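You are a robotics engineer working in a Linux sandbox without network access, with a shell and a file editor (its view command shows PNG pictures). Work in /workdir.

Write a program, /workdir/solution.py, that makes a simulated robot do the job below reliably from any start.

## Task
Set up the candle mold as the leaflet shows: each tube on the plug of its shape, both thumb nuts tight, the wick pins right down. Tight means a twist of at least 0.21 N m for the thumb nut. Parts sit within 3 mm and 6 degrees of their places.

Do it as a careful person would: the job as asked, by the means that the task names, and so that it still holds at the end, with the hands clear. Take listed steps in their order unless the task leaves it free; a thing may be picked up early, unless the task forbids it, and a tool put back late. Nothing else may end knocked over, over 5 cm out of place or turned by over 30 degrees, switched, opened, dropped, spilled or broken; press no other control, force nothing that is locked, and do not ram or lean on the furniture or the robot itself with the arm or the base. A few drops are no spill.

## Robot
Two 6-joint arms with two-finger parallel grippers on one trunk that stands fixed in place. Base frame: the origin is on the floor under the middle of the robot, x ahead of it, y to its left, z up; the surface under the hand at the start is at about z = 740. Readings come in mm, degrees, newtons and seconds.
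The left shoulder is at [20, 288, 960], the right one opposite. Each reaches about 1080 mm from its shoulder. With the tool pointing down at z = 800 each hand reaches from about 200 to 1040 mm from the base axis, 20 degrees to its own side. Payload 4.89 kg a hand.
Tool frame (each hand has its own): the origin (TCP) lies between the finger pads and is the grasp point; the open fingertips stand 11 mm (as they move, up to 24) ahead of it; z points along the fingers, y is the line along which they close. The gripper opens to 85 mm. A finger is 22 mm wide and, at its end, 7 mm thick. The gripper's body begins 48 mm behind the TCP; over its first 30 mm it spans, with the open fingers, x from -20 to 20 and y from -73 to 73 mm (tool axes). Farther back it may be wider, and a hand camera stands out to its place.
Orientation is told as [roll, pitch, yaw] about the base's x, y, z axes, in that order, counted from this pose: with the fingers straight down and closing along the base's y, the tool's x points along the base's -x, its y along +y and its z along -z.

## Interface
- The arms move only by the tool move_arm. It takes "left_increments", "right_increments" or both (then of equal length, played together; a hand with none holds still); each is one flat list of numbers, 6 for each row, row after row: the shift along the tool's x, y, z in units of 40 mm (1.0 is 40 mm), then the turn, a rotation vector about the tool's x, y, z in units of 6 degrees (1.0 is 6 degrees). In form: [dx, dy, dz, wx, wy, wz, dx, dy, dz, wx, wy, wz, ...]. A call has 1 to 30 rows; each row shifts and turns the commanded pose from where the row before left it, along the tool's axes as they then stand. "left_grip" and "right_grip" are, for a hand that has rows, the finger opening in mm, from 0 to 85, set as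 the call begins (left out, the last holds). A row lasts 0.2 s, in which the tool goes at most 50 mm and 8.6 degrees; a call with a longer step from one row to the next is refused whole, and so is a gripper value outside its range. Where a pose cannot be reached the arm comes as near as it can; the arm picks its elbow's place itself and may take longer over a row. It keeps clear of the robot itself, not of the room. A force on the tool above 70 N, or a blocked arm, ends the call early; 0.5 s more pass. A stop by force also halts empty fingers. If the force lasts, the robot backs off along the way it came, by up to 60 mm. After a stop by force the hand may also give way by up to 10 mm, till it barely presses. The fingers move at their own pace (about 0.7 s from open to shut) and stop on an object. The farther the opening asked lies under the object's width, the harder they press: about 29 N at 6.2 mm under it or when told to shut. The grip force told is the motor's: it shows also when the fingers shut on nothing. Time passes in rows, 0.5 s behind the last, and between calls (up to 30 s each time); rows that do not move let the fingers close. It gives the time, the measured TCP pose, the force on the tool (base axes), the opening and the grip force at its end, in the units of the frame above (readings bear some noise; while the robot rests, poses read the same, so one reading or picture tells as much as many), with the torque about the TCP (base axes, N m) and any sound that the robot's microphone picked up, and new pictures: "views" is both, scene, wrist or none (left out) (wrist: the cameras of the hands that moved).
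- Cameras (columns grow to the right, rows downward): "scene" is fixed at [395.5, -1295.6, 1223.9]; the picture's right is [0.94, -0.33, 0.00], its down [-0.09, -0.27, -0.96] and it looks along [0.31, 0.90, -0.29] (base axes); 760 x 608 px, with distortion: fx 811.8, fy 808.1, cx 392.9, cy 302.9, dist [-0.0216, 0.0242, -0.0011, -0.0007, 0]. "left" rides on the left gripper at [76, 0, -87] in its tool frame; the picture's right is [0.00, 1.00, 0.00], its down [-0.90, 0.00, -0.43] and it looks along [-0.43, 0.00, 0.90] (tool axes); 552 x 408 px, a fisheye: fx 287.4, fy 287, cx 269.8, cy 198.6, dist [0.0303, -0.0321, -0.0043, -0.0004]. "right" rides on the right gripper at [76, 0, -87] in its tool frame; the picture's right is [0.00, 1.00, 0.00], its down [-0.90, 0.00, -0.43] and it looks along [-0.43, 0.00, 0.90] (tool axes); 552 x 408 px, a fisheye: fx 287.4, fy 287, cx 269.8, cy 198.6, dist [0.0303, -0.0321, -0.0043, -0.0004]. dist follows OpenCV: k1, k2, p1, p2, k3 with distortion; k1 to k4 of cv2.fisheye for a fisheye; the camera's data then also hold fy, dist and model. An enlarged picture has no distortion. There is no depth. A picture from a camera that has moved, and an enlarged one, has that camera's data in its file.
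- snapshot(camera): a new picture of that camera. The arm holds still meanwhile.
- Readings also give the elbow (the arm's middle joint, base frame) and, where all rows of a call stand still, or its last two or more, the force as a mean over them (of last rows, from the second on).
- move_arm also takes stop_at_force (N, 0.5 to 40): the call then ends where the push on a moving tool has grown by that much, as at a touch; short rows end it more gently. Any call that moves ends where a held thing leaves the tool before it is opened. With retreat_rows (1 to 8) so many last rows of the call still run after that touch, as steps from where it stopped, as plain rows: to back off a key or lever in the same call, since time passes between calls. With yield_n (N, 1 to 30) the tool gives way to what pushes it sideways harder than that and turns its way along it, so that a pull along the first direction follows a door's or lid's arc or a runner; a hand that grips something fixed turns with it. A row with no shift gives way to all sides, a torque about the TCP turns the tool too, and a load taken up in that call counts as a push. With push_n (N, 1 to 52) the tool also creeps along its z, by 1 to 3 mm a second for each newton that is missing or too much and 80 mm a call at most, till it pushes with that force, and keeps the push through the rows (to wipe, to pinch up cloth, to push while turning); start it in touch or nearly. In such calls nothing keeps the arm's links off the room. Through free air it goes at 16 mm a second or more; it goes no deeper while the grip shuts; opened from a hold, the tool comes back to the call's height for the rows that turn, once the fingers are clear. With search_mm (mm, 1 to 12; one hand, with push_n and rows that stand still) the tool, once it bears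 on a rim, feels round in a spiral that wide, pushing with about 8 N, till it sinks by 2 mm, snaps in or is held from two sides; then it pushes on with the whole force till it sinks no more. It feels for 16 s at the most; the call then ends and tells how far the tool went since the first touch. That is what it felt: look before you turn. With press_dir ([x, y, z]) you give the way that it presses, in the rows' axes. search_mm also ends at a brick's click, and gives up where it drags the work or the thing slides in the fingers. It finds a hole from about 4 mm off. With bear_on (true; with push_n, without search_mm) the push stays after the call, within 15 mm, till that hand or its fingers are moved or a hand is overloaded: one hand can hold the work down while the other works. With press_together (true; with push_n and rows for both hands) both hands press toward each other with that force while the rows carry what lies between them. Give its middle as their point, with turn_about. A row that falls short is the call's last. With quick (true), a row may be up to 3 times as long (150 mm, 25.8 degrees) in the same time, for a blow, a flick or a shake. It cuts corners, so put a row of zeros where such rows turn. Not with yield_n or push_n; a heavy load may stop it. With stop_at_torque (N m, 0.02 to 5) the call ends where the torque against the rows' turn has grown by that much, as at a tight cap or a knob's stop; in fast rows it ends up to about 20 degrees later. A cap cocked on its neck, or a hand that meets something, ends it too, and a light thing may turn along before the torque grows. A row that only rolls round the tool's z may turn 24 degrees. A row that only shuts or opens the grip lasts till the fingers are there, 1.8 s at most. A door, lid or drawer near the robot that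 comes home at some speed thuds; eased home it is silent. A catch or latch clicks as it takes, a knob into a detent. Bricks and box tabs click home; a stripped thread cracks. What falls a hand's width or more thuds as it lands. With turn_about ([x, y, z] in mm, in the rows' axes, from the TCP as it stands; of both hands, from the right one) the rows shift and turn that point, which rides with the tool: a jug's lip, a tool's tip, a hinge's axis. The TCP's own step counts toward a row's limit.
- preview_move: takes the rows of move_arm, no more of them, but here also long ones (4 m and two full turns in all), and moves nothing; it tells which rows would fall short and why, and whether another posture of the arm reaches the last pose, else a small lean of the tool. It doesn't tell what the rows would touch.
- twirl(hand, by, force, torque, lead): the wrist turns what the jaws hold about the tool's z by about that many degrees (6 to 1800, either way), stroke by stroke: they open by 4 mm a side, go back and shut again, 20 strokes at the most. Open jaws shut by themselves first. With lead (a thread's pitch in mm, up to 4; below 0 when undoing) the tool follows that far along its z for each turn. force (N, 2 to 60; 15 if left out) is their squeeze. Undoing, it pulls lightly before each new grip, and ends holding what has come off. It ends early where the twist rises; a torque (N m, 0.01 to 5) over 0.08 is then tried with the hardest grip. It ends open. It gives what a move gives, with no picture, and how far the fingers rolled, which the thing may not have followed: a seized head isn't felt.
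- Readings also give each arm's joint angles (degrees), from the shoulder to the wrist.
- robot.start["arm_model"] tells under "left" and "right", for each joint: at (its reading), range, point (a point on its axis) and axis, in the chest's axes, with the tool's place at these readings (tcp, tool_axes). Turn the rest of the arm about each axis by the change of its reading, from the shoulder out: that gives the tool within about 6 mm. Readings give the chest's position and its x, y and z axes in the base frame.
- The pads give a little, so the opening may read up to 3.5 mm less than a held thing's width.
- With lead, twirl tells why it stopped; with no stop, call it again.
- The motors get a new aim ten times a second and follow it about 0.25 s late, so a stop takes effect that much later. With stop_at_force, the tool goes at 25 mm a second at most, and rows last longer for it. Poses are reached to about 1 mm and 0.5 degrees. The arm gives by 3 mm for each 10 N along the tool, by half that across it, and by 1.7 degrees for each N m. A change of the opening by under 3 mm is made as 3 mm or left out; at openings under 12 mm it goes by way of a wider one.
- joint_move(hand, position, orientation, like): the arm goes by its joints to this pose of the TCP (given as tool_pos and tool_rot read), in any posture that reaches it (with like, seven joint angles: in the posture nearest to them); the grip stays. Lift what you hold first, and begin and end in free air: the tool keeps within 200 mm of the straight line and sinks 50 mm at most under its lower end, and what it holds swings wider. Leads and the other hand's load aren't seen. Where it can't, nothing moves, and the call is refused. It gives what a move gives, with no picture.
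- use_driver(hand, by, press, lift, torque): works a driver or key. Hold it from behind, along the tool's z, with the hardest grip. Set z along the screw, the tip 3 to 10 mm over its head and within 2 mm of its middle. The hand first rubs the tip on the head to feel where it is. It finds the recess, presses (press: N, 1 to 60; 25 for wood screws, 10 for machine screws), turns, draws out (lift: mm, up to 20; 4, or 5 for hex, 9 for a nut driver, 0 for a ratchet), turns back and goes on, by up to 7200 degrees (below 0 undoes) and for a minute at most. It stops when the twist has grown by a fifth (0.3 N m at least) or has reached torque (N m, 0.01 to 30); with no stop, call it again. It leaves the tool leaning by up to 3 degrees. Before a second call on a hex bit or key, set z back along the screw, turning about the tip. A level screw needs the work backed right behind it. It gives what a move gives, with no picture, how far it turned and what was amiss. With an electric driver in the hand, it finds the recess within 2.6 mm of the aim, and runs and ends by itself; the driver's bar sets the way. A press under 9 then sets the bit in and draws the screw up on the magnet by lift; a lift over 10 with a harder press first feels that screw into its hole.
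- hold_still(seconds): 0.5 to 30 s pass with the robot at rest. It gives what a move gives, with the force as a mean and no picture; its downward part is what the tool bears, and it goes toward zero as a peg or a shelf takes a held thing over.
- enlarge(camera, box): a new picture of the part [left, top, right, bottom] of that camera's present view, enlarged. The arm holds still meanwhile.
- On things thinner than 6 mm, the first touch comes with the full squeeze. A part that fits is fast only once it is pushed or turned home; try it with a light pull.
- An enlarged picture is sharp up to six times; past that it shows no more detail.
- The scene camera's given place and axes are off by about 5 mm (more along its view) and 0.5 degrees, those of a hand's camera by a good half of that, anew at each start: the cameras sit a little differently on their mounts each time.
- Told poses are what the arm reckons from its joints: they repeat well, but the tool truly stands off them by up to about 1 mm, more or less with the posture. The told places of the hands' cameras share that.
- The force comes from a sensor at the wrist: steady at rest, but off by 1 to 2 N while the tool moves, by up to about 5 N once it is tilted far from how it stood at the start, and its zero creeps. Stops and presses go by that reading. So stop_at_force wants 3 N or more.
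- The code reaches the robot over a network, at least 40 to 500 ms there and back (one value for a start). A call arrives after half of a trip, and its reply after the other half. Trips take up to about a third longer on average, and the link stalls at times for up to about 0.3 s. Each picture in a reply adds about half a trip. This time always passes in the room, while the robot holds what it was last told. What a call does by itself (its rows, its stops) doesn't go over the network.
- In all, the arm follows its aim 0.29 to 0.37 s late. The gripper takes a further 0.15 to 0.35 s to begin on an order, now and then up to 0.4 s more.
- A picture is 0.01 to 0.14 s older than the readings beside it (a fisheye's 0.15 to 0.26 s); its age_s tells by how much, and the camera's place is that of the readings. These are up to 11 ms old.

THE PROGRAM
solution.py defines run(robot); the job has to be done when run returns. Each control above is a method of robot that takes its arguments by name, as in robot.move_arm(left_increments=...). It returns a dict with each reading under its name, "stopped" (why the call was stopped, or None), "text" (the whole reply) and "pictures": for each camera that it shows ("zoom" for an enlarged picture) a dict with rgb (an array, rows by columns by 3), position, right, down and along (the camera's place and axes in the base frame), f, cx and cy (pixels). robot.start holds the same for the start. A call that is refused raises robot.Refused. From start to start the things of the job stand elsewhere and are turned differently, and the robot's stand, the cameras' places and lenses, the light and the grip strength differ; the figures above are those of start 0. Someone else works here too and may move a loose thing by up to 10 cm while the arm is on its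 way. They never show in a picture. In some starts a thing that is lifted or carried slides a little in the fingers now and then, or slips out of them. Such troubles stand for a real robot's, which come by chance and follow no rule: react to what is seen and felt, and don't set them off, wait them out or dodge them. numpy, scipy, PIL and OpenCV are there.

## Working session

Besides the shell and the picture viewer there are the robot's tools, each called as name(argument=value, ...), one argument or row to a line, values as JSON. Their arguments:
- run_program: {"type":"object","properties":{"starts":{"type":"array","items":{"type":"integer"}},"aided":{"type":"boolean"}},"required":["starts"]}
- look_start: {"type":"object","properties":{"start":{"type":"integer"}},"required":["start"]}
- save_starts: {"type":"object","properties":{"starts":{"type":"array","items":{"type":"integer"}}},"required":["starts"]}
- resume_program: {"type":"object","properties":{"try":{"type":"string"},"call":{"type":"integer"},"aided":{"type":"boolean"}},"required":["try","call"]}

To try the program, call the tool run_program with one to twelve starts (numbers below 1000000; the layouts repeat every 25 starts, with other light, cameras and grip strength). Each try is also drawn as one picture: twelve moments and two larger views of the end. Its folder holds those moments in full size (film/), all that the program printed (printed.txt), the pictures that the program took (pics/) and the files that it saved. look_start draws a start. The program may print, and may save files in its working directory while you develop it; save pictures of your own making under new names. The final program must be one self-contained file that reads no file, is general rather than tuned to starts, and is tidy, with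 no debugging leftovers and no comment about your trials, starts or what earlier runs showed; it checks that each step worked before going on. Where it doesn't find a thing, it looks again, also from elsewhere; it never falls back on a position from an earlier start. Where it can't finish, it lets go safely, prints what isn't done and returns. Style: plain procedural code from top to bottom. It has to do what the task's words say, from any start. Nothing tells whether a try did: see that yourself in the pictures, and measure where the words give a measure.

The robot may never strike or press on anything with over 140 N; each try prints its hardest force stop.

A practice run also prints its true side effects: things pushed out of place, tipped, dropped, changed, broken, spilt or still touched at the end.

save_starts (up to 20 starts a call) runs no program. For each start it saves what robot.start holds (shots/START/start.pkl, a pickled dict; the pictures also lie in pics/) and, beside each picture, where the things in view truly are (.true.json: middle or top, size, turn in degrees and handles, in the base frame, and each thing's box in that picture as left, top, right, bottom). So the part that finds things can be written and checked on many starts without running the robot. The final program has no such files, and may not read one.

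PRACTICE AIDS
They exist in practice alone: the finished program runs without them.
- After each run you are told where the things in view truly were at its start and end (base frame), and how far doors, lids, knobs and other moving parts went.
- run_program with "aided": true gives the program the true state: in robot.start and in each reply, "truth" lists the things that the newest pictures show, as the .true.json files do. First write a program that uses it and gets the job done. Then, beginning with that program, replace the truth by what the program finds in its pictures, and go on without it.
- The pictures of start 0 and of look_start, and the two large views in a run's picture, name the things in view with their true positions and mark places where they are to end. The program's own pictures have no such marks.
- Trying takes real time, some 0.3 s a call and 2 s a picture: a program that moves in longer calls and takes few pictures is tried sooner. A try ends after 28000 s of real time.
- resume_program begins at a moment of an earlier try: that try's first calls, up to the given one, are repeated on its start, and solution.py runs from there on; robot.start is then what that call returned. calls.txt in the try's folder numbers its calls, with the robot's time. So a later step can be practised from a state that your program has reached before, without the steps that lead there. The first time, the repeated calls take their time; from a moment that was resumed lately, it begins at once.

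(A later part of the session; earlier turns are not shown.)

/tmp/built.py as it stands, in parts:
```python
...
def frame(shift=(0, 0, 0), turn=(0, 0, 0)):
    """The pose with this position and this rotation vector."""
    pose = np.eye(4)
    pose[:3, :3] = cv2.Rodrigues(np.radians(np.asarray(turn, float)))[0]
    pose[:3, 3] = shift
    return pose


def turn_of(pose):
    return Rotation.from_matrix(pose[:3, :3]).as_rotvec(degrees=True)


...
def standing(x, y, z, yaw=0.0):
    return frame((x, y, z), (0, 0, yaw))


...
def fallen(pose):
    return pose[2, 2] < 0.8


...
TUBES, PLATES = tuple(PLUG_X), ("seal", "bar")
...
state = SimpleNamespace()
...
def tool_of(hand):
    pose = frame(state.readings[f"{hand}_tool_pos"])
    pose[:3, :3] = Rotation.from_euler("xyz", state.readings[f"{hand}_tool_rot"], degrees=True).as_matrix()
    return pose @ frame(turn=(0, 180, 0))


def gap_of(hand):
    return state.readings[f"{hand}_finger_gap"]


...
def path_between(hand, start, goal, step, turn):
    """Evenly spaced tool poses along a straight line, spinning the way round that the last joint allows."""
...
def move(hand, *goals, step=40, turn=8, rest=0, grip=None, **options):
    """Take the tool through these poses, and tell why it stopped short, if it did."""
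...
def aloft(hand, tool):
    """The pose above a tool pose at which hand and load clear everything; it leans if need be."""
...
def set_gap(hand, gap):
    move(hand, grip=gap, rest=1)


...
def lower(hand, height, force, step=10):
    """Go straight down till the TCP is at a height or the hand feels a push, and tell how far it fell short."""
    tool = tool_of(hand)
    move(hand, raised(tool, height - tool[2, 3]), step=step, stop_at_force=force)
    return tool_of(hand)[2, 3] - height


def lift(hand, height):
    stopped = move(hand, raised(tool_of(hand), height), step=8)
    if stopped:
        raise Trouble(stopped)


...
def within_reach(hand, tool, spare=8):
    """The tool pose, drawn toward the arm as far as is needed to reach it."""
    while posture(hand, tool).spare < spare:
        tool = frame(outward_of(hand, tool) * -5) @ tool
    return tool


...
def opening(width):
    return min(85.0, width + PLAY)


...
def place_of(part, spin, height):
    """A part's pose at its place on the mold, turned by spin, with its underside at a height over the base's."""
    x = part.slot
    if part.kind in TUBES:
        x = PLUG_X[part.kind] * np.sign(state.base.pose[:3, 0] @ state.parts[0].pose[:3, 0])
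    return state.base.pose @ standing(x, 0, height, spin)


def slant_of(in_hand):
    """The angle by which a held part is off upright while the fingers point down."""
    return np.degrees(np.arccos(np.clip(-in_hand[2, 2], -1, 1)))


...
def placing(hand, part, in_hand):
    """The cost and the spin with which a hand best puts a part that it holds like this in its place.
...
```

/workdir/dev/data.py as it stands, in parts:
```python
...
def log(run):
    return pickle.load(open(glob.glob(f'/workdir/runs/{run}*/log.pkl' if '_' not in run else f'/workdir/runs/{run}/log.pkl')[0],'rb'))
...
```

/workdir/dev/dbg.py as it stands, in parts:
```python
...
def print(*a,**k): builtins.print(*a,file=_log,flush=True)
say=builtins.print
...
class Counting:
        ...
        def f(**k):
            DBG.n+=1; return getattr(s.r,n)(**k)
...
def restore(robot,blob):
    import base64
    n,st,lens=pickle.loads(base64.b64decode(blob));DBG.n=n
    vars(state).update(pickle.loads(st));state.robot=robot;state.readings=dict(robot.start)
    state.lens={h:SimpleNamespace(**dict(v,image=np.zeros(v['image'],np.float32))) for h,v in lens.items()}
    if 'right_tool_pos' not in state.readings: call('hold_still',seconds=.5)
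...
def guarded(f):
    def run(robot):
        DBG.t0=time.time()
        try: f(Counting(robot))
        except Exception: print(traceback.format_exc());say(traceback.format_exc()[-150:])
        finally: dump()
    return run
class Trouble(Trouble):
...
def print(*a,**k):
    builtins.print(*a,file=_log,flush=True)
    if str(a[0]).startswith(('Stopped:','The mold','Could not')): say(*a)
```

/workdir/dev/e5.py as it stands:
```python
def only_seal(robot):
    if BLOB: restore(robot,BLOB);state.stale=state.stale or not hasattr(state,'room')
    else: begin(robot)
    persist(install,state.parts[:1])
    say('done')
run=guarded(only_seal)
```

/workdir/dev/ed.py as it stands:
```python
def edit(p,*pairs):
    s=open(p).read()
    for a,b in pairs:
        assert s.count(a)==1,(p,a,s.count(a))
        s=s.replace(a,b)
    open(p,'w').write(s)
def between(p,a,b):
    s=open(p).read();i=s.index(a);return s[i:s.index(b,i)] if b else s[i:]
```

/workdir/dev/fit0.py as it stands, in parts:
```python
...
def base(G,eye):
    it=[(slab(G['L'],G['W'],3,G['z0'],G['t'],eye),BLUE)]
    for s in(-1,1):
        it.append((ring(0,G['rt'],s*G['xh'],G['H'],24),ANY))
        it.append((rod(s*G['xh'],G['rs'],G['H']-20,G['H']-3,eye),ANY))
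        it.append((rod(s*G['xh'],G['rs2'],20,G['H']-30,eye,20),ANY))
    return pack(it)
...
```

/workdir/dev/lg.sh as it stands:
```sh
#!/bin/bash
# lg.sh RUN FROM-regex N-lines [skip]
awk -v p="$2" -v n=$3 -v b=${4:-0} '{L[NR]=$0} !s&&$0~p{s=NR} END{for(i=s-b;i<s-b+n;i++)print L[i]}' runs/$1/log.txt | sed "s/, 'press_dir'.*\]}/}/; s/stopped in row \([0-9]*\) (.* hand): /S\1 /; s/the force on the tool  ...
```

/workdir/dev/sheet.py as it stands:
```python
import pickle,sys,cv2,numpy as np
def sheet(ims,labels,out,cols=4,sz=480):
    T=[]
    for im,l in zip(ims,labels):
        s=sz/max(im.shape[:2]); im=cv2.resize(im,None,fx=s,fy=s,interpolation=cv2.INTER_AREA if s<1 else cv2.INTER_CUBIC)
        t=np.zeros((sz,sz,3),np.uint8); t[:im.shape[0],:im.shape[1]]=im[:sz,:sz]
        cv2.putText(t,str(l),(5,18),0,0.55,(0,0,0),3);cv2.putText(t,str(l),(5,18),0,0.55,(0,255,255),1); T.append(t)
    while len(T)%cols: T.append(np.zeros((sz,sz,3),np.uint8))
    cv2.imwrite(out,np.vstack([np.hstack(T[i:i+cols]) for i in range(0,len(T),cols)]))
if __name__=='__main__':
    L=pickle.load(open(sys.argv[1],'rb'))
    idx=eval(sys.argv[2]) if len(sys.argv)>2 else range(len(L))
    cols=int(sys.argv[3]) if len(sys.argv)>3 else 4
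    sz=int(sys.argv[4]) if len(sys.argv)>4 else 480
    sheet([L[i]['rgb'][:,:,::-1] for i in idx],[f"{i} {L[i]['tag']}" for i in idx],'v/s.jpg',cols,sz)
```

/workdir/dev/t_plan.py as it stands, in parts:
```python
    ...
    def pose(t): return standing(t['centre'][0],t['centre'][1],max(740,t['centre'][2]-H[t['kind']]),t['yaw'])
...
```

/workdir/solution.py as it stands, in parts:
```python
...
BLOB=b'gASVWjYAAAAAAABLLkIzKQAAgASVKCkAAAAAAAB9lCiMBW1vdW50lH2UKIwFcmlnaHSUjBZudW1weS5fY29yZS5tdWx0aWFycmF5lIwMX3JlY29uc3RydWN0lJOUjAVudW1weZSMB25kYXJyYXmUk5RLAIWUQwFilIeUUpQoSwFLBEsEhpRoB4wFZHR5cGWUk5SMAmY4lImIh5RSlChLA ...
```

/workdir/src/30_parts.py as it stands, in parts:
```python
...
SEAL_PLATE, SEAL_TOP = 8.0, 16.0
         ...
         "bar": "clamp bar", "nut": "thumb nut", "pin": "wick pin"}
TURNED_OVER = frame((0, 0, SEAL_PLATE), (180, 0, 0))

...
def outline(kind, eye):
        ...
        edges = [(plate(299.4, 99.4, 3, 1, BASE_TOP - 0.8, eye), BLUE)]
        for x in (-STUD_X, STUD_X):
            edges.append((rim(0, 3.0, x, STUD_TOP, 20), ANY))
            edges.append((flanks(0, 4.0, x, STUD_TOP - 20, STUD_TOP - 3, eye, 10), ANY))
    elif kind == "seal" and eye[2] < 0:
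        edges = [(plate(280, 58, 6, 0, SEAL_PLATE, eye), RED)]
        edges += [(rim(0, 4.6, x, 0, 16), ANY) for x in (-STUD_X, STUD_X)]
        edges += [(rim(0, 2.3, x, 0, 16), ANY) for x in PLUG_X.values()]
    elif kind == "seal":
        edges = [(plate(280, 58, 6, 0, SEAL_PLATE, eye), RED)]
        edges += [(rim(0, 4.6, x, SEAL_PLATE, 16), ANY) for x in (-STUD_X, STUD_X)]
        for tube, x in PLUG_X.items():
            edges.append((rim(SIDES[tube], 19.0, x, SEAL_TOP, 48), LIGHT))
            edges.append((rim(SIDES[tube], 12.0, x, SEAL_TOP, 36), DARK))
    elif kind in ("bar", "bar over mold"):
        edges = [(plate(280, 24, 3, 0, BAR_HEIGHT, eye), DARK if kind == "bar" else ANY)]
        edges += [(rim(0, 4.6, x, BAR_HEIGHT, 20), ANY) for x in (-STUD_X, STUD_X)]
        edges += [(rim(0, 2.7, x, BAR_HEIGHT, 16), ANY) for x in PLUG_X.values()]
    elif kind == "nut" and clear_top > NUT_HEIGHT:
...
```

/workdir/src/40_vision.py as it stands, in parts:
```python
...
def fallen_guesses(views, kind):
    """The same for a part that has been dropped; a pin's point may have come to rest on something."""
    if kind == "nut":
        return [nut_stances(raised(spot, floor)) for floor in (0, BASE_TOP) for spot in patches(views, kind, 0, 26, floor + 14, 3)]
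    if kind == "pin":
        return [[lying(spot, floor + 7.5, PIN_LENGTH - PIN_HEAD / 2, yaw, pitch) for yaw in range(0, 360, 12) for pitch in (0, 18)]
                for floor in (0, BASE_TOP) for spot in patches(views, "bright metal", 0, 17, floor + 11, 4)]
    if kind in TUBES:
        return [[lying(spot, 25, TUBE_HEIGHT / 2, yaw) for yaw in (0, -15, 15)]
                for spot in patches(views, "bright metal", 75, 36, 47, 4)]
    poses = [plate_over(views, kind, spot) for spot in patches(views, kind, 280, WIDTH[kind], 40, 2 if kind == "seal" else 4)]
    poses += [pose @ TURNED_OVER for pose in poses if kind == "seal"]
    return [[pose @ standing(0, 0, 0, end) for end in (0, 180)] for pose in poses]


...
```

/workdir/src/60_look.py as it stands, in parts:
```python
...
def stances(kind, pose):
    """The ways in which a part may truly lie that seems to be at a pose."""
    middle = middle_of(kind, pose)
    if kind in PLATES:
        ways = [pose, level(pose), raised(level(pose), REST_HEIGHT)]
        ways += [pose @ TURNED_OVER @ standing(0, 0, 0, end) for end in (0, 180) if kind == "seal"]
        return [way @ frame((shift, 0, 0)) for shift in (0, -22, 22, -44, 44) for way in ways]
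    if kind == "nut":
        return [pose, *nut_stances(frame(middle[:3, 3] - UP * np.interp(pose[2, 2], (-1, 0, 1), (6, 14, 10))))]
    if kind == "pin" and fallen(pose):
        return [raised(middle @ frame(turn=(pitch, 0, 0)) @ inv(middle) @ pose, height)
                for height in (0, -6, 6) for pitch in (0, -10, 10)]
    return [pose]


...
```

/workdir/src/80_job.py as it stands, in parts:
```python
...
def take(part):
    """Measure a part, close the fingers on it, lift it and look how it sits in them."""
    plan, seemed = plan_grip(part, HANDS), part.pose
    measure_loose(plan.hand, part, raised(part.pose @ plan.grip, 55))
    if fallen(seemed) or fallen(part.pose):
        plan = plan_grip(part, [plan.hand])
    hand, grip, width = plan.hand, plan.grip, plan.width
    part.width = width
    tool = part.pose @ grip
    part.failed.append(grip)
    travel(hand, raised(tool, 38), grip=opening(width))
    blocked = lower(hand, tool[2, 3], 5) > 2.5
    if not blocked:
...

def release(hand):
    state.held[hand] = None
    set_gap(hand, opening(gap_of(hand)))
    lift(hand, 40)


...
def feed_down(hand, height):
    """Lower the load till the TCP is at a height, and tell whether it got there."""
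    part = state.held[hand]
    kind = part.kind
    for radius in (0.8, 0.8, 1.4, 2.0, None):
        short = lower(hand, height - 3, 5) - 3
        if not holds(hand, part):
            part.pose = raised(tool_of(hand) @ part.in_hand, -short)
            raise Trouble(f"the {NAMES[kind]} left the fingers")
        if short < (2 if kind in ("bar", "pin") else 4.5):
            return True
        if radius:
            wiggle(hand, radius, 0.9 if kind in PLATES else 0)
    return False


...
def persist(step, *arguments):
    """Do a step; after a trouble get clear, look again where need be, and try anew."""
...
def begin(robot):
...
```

```bash
cd /workdir && dev/lg.sh 038_start76 'found' 60 0 | grep -v '^$'
```

```text
 found seal:table[757. -147. 772. -180. 0. -73.] round:table hex:table square:table bar:table nut:table nut:table pin:table pin:table pin:table
== mark 59 seal t=164 real=39
seal grip 45.4 left 58.0 [759.81 -155.98 781.19 179.71 29.96 106.47]
 fit#180 seal pics[6, 7] share 0.56 [758.97 -146.64 772.12 179.96 0.05 -73.5 ] d [0.43 -1.83 -0.5 -0.3 -0.02 0.11]
seal grip 45.1 left 58.0 [761.71 -155.87 781.7 -179.95 29.95 106.53]
 t205 left {'left_grip': 0.0} [761.6, -156.2, 784.4] F [-1.8, 4.2, 7.3] M [0.41, 0.43, -0.14] gap 42.8 43.1 
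 fit#229 seal pics[8] share 0.55 [760.61 -147.26 915.7 -179.58 -0.26 -73.42] d [0.13 -1.23 2.6 0.35 0.16 -0.13]
 in hand [14.31 0.91 5.81 0.41 -29.84 179.85] gap 42.8 42.5
 fit#242 seal pics[9] share 0.47 [540.78 -0.16 1069.15 -42.66 89.67 -132.6 ] d [0.85 1.06 0.16 -0.06 -0.24 -0.22]
 t240 right {'right_grip': 0.0} [541.0, -18.0, 1110.9] F [0.9, -0.5, -1.6] M [0.13, -0.08, -0.06] gap 41.2 42.0 
 t242 left {'left_grip': 85.0} [540.9, 12.6, 1059.9] F [2.8, 1.0, -0.7] M [-0.19, 0.17, -0.33] gap 85.2 0.0 
 fit#243 seal pics[10] share 0.45 [540.64 0.02 1068.24 -46.02 89.57 -136.13] d [0.4 -0.06 -0.46 0.16 -0.3 -0.18]
 in hand [17.21 0.05 42.41 179.98 -44.7 0.24] gap 42.8 42.9
 spot [565.97 -19.94 758.03 179.79 -44.7 -89.68] [566. -62. 740. 0. 0. -90.]
 t264 right {'saf': 4} [566.2, -21.4, 763.1] F [-0.1, 2.3, 5.1] M [0.2, 0.01, 0.04] gap 42.8 42.8 S4 
 t266 right {'right_grip': 54.8} [566.1, -21.4, 763.2] F [-1.0, 2.4, 4.3] M [0.13, -0.07, 0.02] gap 55.5 1.7 
seal grip 4.0 left 58.0 [565.73 -63.46 765.76 179.85 -0. 89.33]
 fit#269 seal pics[11] share 0.56 [565.39 -43.98 740.06 0.05 0.03 -89.21] d [-19.48 -0.63 -5. -0.1 0.03 1.45]
 t298 left {'left_grip': 0.0} [564.0, -43.1, 763.3] F [0.0, 0.7, 6.3] M [-0.01, 0.15, 0.0] gap 42.8 43.1 
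 fit#313 seal pics[12] share 0.43 [565.09 -44.6 901.24 0.19 0.12 -89.22] d [1. 1.51 -2.75 0.31 -0.08 -0.02]
 in hand [-1. 1.11 23.45 -179.71 0.08 -179.98] gap 42.8 40.6
 fit#317 base pics[13] share 0.92 [733.05 -108.05 740. 0.05 0.01 -82.47] d [-0.31 1.76 -0. 0.05 0.01 0.21]
 fit#319 seal pics[14] share 0.37 [733.56 -107.71 879.47 0.98 0.44 -82.52] d [-0.33 0.71 0.53 1.14 0.62 -0. ]
 in hand [-0.67 1.64 22.92 -178.62 -0.54 -179.98] gap 42.8 40.8
 hover [0.28 0.02 138.56 -0.07 -0.07 -0.06]
 t324 left {'saf': 5} [731.7, -107.5, 896.4] F [0.3, -0.3, -0.8] M [0.04, 0.05, 0.02] gap 56.0 43.7 S2 
 t330 left {'push_n': 4} [732.0, -107.7, 885.9] F [0.5, 0.0, 0.2] M [0.04, 0.09, 0.04] gap 58.0 43.5 
 t332 left {'saf': 5} [732.0, -107.6, 869.6] F [0.1, -0.6, -0.5] M [0.14, 0.04, 0.04] gap 58.0 43.2 S3 
 t338 left {'push_n': 4} [732.1, -107.5, 860.4] F [0.5, -0.1, -0.6] M [0.03, 0.06, 0.02] gap 58.0 42.9 
 t342 left {'saf': 5} [732.0, -107.2, 778.4] F [-0.3, 0.3, -0.5] M [-0.08, 0.0, 0.06] gap 58.0 43.0 S9 
 touch True [-0.11 0.16 15.46 -0.07 0.03 -0.26]
 t344 left {'left_grip': 70.0} [732.1, -107.2, 778.5] F [0.1, 0.1, 1.9] M [-0.01, -0.01, 0.03] gap 70.5 0.1 
 fit#332 seal pics[15] share 0.46 [733. -108.22 756.19 -0.01 0.01 -82.65] d [0.15 -0.06 0.19 -0.06 0.01 -0.18]
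```

```bash
cd /workdir && python3 dev/draw.py 038_start76 "[229,242,269,313,319,332]"
```

```text
(no output)
```

View /workdir/v/s.jpg

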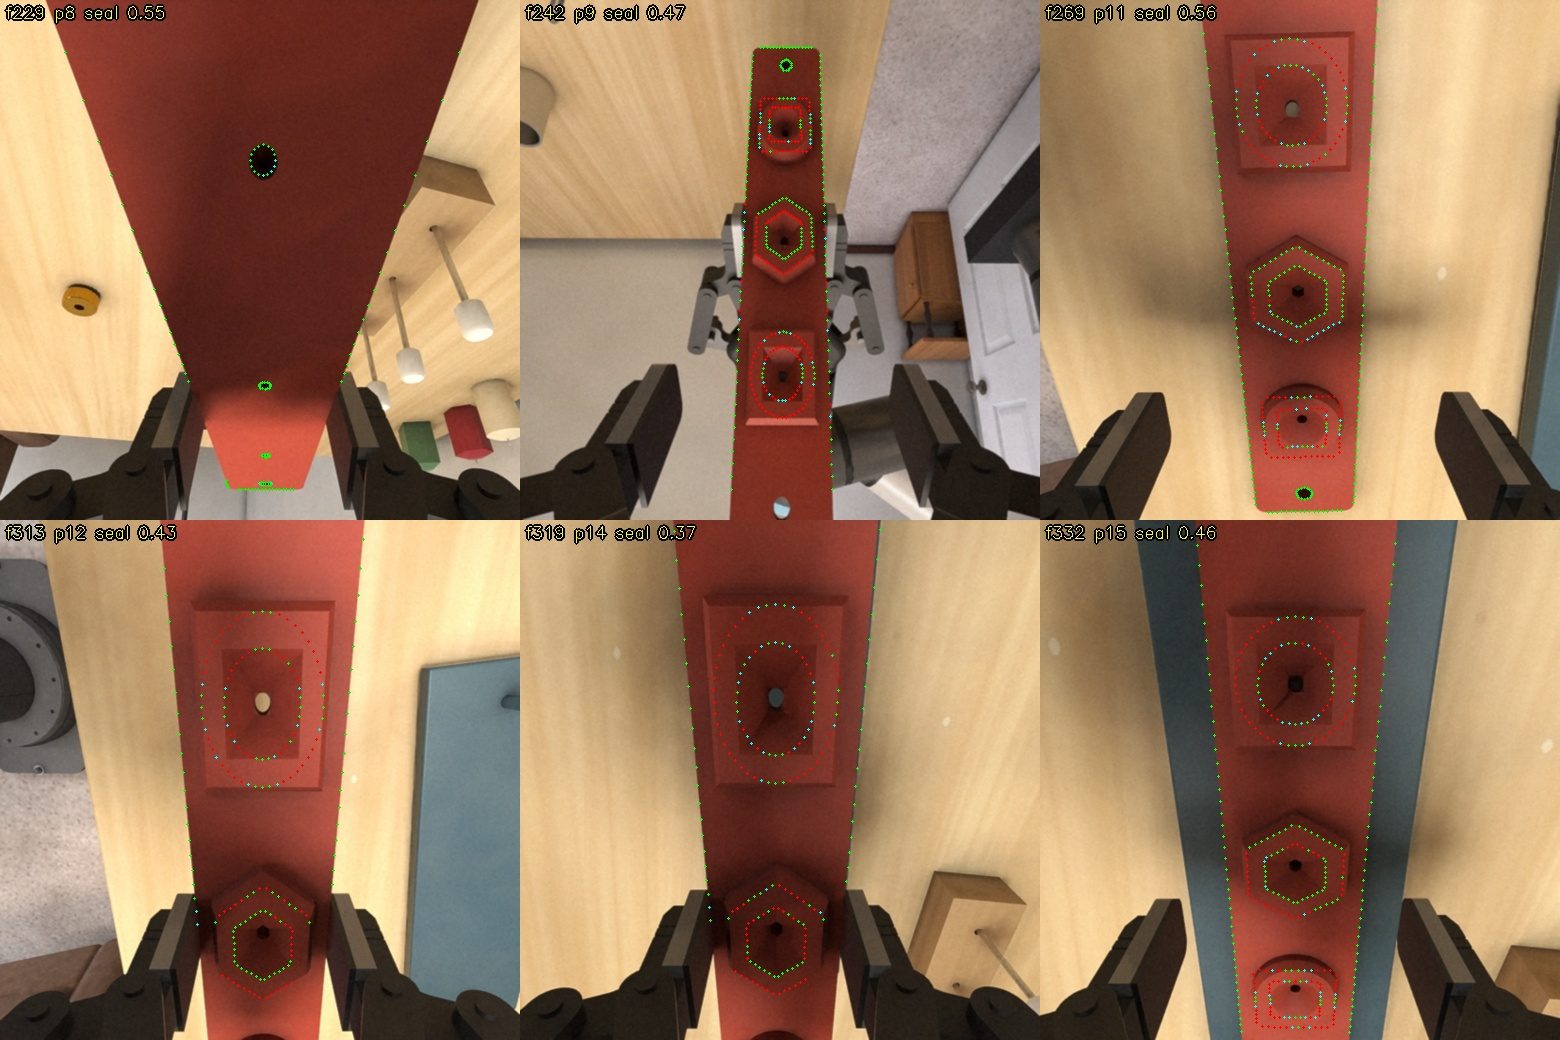

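```bash
cd /workdir && python3 - <<'EOF'
import sys;sys.path.insert(0,'dev')
from ed import *
edit('src/60_look.py',
('''        ways += [pose @ TURNED_OVER @ standing(0, 0, 0, end) for end in (0, 180) if kind == "seal"]
''','''        if kind == "seal":
            ways += [pose @ END_FOR_END, pose @ TURNED_OVER, pose @ TURNED_OVER @ END_FOR_END]
'''))
edit('src/30_parts.py',('TURNED_OVER = frame((0, 0, SEAL_PLATE), (180, 0, 0))','TURNED_OVER, END_FOR_END = frame((0, 0, SEAL_PLATE), (180, 0, 0)), frame(turn=(0, 0, 180))'))
edit('src/40_vision.py',('[[pose @ standing(0, 0, 0, end) for end in (0, 180)] for pose in poses]','[[pose, pose @ END_FOR_END] for pose in poses]'))
edit('src/80_job.py',
('if fallen(seemed) or fallen(part.pose):','if fallen(part.pose) or norm(turn_of(inv(seemed) @ part.pose)) > 20:'),
('''def release(hand):
    state.held[hand] = None
    set_gap(hand, opening(gap_of(hand)))
    lift(hand, 40)
''','''def release(part):
    state.held[part.hand] = None
    set_gap(part.hand, opening(part.width))
    lift(part.hand, 40)
'''),
('''"table"
    release(hand)''','''"table"
    release(part)'''),
('''"mold"
    release(hand)''','''"mold"
    release(part)'''))
EOF
python3 dev/build.py 036_start70:46 dev/dbg.py dev/e5.py
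```

```text
(no output)
```

resume_program(
  try="036_start70",
  call=46,
)

```text
start 70: the program ran to its end; ended at 233 s after 40 calls; force stops 0; side effects: none; picture: runs/039_start70/film.png
truly, at the start (base frame, mm): mold base middle [770.0, -127.0, 805.0], turned -78.0 degrees; mold seal middle [819.0, -432.0, 760.0], turned -175.0 degrees; round mold tube middle [700.0, 231.0, 777.0], turned 30.0 degrees; hexagonal mold tube middle [676.0, 75.0, 777.0], turned 11.0 degrees; square mold tube middle [829.0, 112.0, 777.0], turned 138.0 degrees; clamp bar middle [942.0, -525.0, 760.0], turned 4.0 degrees; wick pin middle [925.0, -225.0, 802.0], turned -90.0 degrees; wick pin middle [922.0, -277.0, 802.0], turned -90.0 degrees; wick pin middle [924.0, -325.0, 802.0], turned -90.0 degrees; thumb nut middle [794.0, -390.0, 748.0], turned -159.0 degrees; thumb nut middle [707.0, -342.0, 748.0], turned -111.0 degrees
truly, at the end (base frame, mm): mold base middle [770.0, -127.0, 805.0], turned -78.0 degrees; mold seal middle [771.0, -127.0, 764.0], turned 102.0 degrees; round mold tube middle [700.0, 231.0, 777.0], turned 30.0 degrees; hexagonal mold tube middle [676.0, 75.0, 777.0], turned 11.0 degrees; square mold tube middle [829.0, 112.0, 777.0], turned 138.0 degrees; clamp bar middle [942.0, -525.0, 760.0], turned 4.0 degrees; wick pin middle [925.0, -225.0, 802.0], turned -90.0 degrees; wick pin middle [926.0, -278.0, 802.0], turned -88.0 degrees; wick pin middle [925.0, -326.0, 802.0], turned -90.0 degrees; thumb nut middle [794.0, -390.0, 748.0], turned -159.0 degrees; thumb nut middle [707.0, -342.0, 748.0], turned -111.0 degrees; pin block middle [924.0, -277.0, 758.0], turned -90.0 degrees; mold leaflet middle [1093.0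, -70.0, 873.0], turned -84.0 degrees; parts rest middle [939.0, -480.0, 747.0], turned 4.0 degrees
done
```

```bash
cd /workdir && dev/lg.sh 039_start70 'found' 60 0 | grep -v '^$'; dev/lg.sh 036_start77 'did not go down' 22 20; dev/lg.sh 036_start79 'pin is not where' 10 3
```

```text
 found seal:table round:table hex:table square:table bar:table nut:table nut:table pin:table pin:table pin:lost
== mark 59 seal t=156 real=39
seal grip 9.9 right 58.0 [807.59 -195.57 818.32 -163.42 -20.63 -45.93]
 fit#180 seal pics[6] share 0.78 [838.75 -220.63 813.29 -16.29 20.69 134.03] d [-0.36 0.59 1.38 0.3 0.07 -0.02]
 t193 right {'right_grip': 0.0} [806.8, -196.5, 821.3] F [-0.8, 0.3, 4.1] M [-0.01, -0.04, -0.04] gap 42.8 40.7 
 fit#182 seal pics[7] share 0.87 [839.78 -220.64 953.03 -16.25 21.2 133.69] d [-0.27 0.39 -2.48 -0.15 0.85 -0.06]
 in hand [35.27 0.28 23.18 179.86 -0.85 -179.95] gap 42.8 40.7
 fit#184 base pics[8] share 0.93 [769.16 -127.14 740.01 -0.08 -0.02 -77.59] d [0.69 0.1 0.01 -0.08 -0.02 0.08]
 fit#186 seal pics[9] share 0.88 [768.89 -127.68 878.93 0.15 -0.15 102.19] d [-0.46 0.52 -0.28 -0.01 -0. 0.04]
 in hand [35.73 0.67 23.46 179.85 -0.85 -179.98] gap 42.8 40.6
 hover [-0.06 0.07 139.31 0.07 -0.17 179.77]
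 t213 right {'saf': 5} [762.9, -92.2, 895.2] F [0.5, 0.3, -1.4] M [0.03, 0.05, 0.02] gap 42.8 41.2 S2 
 t219 right {'push_n': 4} [763.3, -93.1, 871.4] F [-0.1, 0.6, -2.0] M [-0.01, -0.01, 0.01] gap 58.0 41.0 
 t220 right {'saf': 5} [763.2, -92.7, 867.7] F [0.4, 0.2, -2.2] M [0.04, 0.07, 0.01] gap 58.0 41.0 S2 
 t226 right {'push_n': 4} [763.4, -92.9, 849.4] F [0.4, 0.6, -1.9] M [0.03, 0.08, 0.02] gap 58.0 40.9 
 touch True [0.41 0.88 13.74 0.07 0.03 179.97]
 t231 right {'right_grip': 70.0} [762.4, -93.4, 776.7] F [0.5, -0.1, -0.1] M [0.02, 0.08, 0.0] gap 70.4 0.0 
 fit#188 seal pics[10] share 0.79 [770.07 -127.35 756.97 0.13 -0.06 102.39] d [-0.41 -0.82 0.95 0.06 -0.07 -0.03]
 t789 right {'right_grip': 0.0} [916.0, -173.6, 866.1] F [-0.3, -0.3, 1.4] M [0.01, -0.05, 0.02] gap 14.4 21.9 
 fit#511 whole pin pics[78] share 0.83 [932.05 -171.84 898.99 0.56 -7.26 -0.09] d [-1.76 -0.17 0.39 -0.13 1.04 -0. ]
 in hand [1.76 -0.17 119.81 179.87 -1.04 -180. ] gap 14.4 21.4
 fit#512 bar pics[79] share 0.93 [675.07 -66.34 838.99 0. -0. 158.24] d [-0.42 0.01 -0.01 0. -0. -0.27]
 fit#514 whole pin pics[80] share 0.94 [636.13 24.4 883.33 -0.03 0.28 22.9 ] d [-0.13 0.07 -0.45 0.1 0.14 0. ]
 in hand [1.9 -0.11 120.26 179.97 -1.18 -180. ] gap 14.4 21.6
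 t812 right {'saf': 3} [598.6, -35.8, 971.2] F [0.0, 0.0, 1.2] M [-0.01, -0.03, 0.02] gap 14.4 21.6 S10 
 fit#516 whole pin pics[80] share 0.94 [636.11 24.39 883.37 -0.03 0.28 22.9 ] d [-0.02 0. -0.01 0.01 -0.01 -0. ]
 gauged [1.92 -0.1 120.21 179.97 -1.18 -180. ]
 hover [-70.02 -0.22 119.19 -0.12 -0.22 44.85]
 t821 right {'saf': 5} [609.2, -40.6, 880.3] F [0.1, 0.2, 1.8] M [-0.05, 0.0, 0.03] gap 14.4 21.9 S11 
 t827 right {'push_n': 4} [609.0, -40.8, 880.3] F [0.3, 0.3, 3.6] M [-0.03, 0.0, 0.02] gap 14.4 22.4 
 t828 right {'saf': 5} [609.0, -40.7, 880.3] F [0.6, 0.7, 1.2] M [-0.05, -0.02, 0.02] gap 14.4 21.3 S1 
 t834 right {'push_n': 4} [609.1, -40.8, 880.3] F [0.1, 0.3, 3.7] M [-0.02, -0.01, 0.03] gap 14.4 22.2 
 t835 right {'saf': 5} [609.1, -40.8, 880.3] F [0.0, 0.0, 1.5] M [0.02, -0.05, 0.02] gap 14.4 21.6 S1 
 t841 right {'push_n': 4} [609.4, -41.0, 880.3] F [1.3, 1.1, 2.5] M [0.01, -0.1, 0.01] gap 14.4 21.9 
 t842 right {'saf': 5} [609.4, -40.9, 880.3] F [0.0, 0.4, 1.8] M [-0.01, -0.11, 0.01] gap 14.4 21.7 S1 
 t848 right {'push_n': 4} [609.0, -40.7, 880.3] F [0.9, 0.0, 3.0] M [-0.06, -0.01, 0.01] gap 14.4 22.0 
 t849 right {'saf': 5} [608.9, -40.6, 880.3] F [1.0, -0.3, 1.4] M [0.05, 0.03, 0.02] gap 14.4 21.5 S1 
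 touch False [-70.05 -0.12 20.09 -0.12 -0.22 44.85]
 TROUBLE t853 n398 the wick pin did not go down
== mark 400 pin t=856 real=959
== mark 409 pin t=863 real=912
pin grip 2.5 left 15.0 [511.19 441.52 866.22 -179.98 -0.03 -165. ]
 fit#798 pin pics[84] share 0.01 [510.93 441.67 746.01 -0.03 0.03 -0. ] d [-0.2 0.21 -0.01 -0. 0. -0. ]
 TROUBLE t869 n411 the wick pin is not where it was seen
== mark 413 pin t=871 real=917
 found pin:table pin:table pin:table
pin grip 2.5 right 15.0 [914.8 -257.78 865.97 179.99 0.68 180. ]
 fit#1343 pin pics[91] share 0.81 [915.57 -262.28 746.17 -1.43 -0.19 -0.01] d [-0.64 -4.51 0.41 -1.44 0.49 -0.01]
 t935 right {'right_grip': 0.0} [915.7, -258.9, 865.8] F [0.5, 0.2, 0.4] M [-0.01, 0.08, 0.01] gap 14.8 34.8 
 fit#1345 whole pin pics[92] share 0.95 [921.58 -260.6 898.94 -0.71 -3.19 -0.11] d [-1.73 -0.74 -0.16 -0.21 0.91 -0. ]
```

```bash
cd /workdir && dev/lg.sh 036_start77 'did not go down' 14 0 | tail -12; for d in runs/036_start*; do awk '/^== mark/{k=$4} k=="pin"&&/touch/{gsub(/[][]/," ");printf "%s ",$5} k=="pin"&&/push_n/{printf "w"}' $d/log.txt; echo -n "| "; done; echo; python3 dev/draw.py 036_start77 "[512,516]"; python3 - <<'EOF'
import sys;sys.path.insert(0,'/workdir/dev')
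from data import *
L=log('036_start79');print([ (i,f['kind'],f['views']) for i,f in enumerate(L['fits']) if i in (798,)])
EOF
grep -n "found" runs/036_start79/log.txt | cut -c1-200
```

```text
 fit#519 bar pics[81] share 0.93 [674.97 -66.4 838.98 0. -0. 158.24] d [0.07 0.08 -0.02 0. -0. -0.01]
 fit#520 whole pin pics[82] share 0.93 [635.15 23.54 882.84 0.09 0.04 23.5 ] d [-1.28 -0.07 -1.43 0.02 0.16 0. ]
 in hand [3.23 -0.18 121.62 179.99 -1.34 180. ] gap 14.4 21.7
 t870 right {'saf': 3} [599.7, -35.1, 975.6] F [0.1, 0.1, 1.3] M [-0.05, -0.04, 0.01] gap 14.4 21.5 S7 
 fit#522 whole pin pics[82] share 0.95 [636.12 23.95 879.88 0.1 0.44 23.5 ] d [1.05 -0.02 -0. 0.01 0.41 0. ]
 gauged [2.25 -0.2 124.6 180. -1.74 180. ]
 hover [-70.12 0.29 119.31 -0.3 -0.16 45.25]
 t879 right {'saf': 5} [609.0, -40.3, 882.6] F [0.3, 0.0, 1.8] M [-0.03, 0.03, 0.02] gap 14.4 21.1 S11 
 touch True [-69.02 0.52 18.01 -0.3 -0.16 45.25]
 t881 right {'right_grip': 26.4} [609.0, -40.3, 882.6] F [0.3, -0.2, 0.8] M [0.0, 0.04, 0.01] gap 26.3 0.0 
 fit#524 pin pics[83] share 0.64 [609.79 -40.35 757.64 -0.04 -0.05 23.24] d [-0.12 0.15 -0.34 -0.04 -0.05 0. ]
== mark 416 pin t=883 real=988
17.72 18.1 17.79 | 17.99 18.2 w18. | | 17.79 w18. 18.1 | 18.09 18.09 w17.7 | 17.79 18.09 18.18 | 17.88 17.7 18.77 | 17.79 18.1 17.9 | | wwww20.09 18.01 18.09 17.79 | w18.19 18.17 17.99 | 17.79 18.07 17.7 | 
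[(798, 'pin', [84])]
1:  found seal:table round:table hex:table square:table bar:table nut:table nut:table pin:table pin:table pin:table
9:  found seal:table round:table hex:table square:table bar:table nut:table nut:table pin:table pin:table pin:table
107:  found nut:table pin:table pin:table pin:table
259:  found pin:table pin:table pin:table
```

```bash
cd /workdir && python3 - <<'EOF'
import sys;sys.path.insert(0,'dev')
from ed import *
edit('src/80_job.py',
('short = lower(hand, height - 3, 5) - 3','short = lower(hand, height - 6, 5) - 6'),
('if short < (2 if kind in ("bar", "pin") else 4.5):','if short < {"bar": 2, "pin": 3}.get(kind, 4.5):'),
('for radius in (0.8, 0.8, 1.4, 2.0, None):','for radius in (0.8, 0.8, 0.8, 1.4, 2.0, None):'))
EOF
cat > dev/e6.py <<'EOF'
# development only: drop the seal (twice) on the way
def _inject():
    ml=globals()['measure_load'];n={};R=SimpleNamespace(rng=None)
    def g(hand):
        part=state.held[hand]
        if R.rng is None: R.rng=np.random.default_rng(int(state.base.pose[0,3]*100))
        rng=R.rng
        if part.kind in PLATES and slant_of(part.in_hand)<40 and n.get(part.kind,0)<(2 if part.kind=='seal' else 1) and len(part.failed)==1:
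            n[part.kind]=n.get(part.kind,0)+1
            t=tool_of(hand);f=rng.uniform(.25,1);spin=placing(hand,part,part.in_hand)[1]
            if spin is not None:
                path=path_between(hand,t,aloft(hand,place_of(part,spin,0)@inv(part.in_hand)),5,2)
                move(hand,within_reach(hand,frame((*rng.uniform(-25,25,2),0))@path[int(f*(len(path)-1))]),step=25)
                set_gap(hand,part.width+8);set_gap(hand,0)
                raise Trouble(f'DROP {part.kind} {f:.1f}')
        return ml(hand)
    globals()['measure_load']=g
_inject()
def to_bar(robot):
    if BLOB: restore(robot,BLOB)
    else: begin(robot)
    try:
        for parts in (state.parts[:1],state.parts[1:4],state.parts[4:5]):
            while any(p.where!='mold' for p in parts): persist(install,parts)
        say('done')
    except Trouble.__bases__[0] as e: say('FAILED',e)
run=guarded(to_bar)
EOF
python3 dev/build.py dev/dbg.py dev/e6.py
```

```text
(no output)
```

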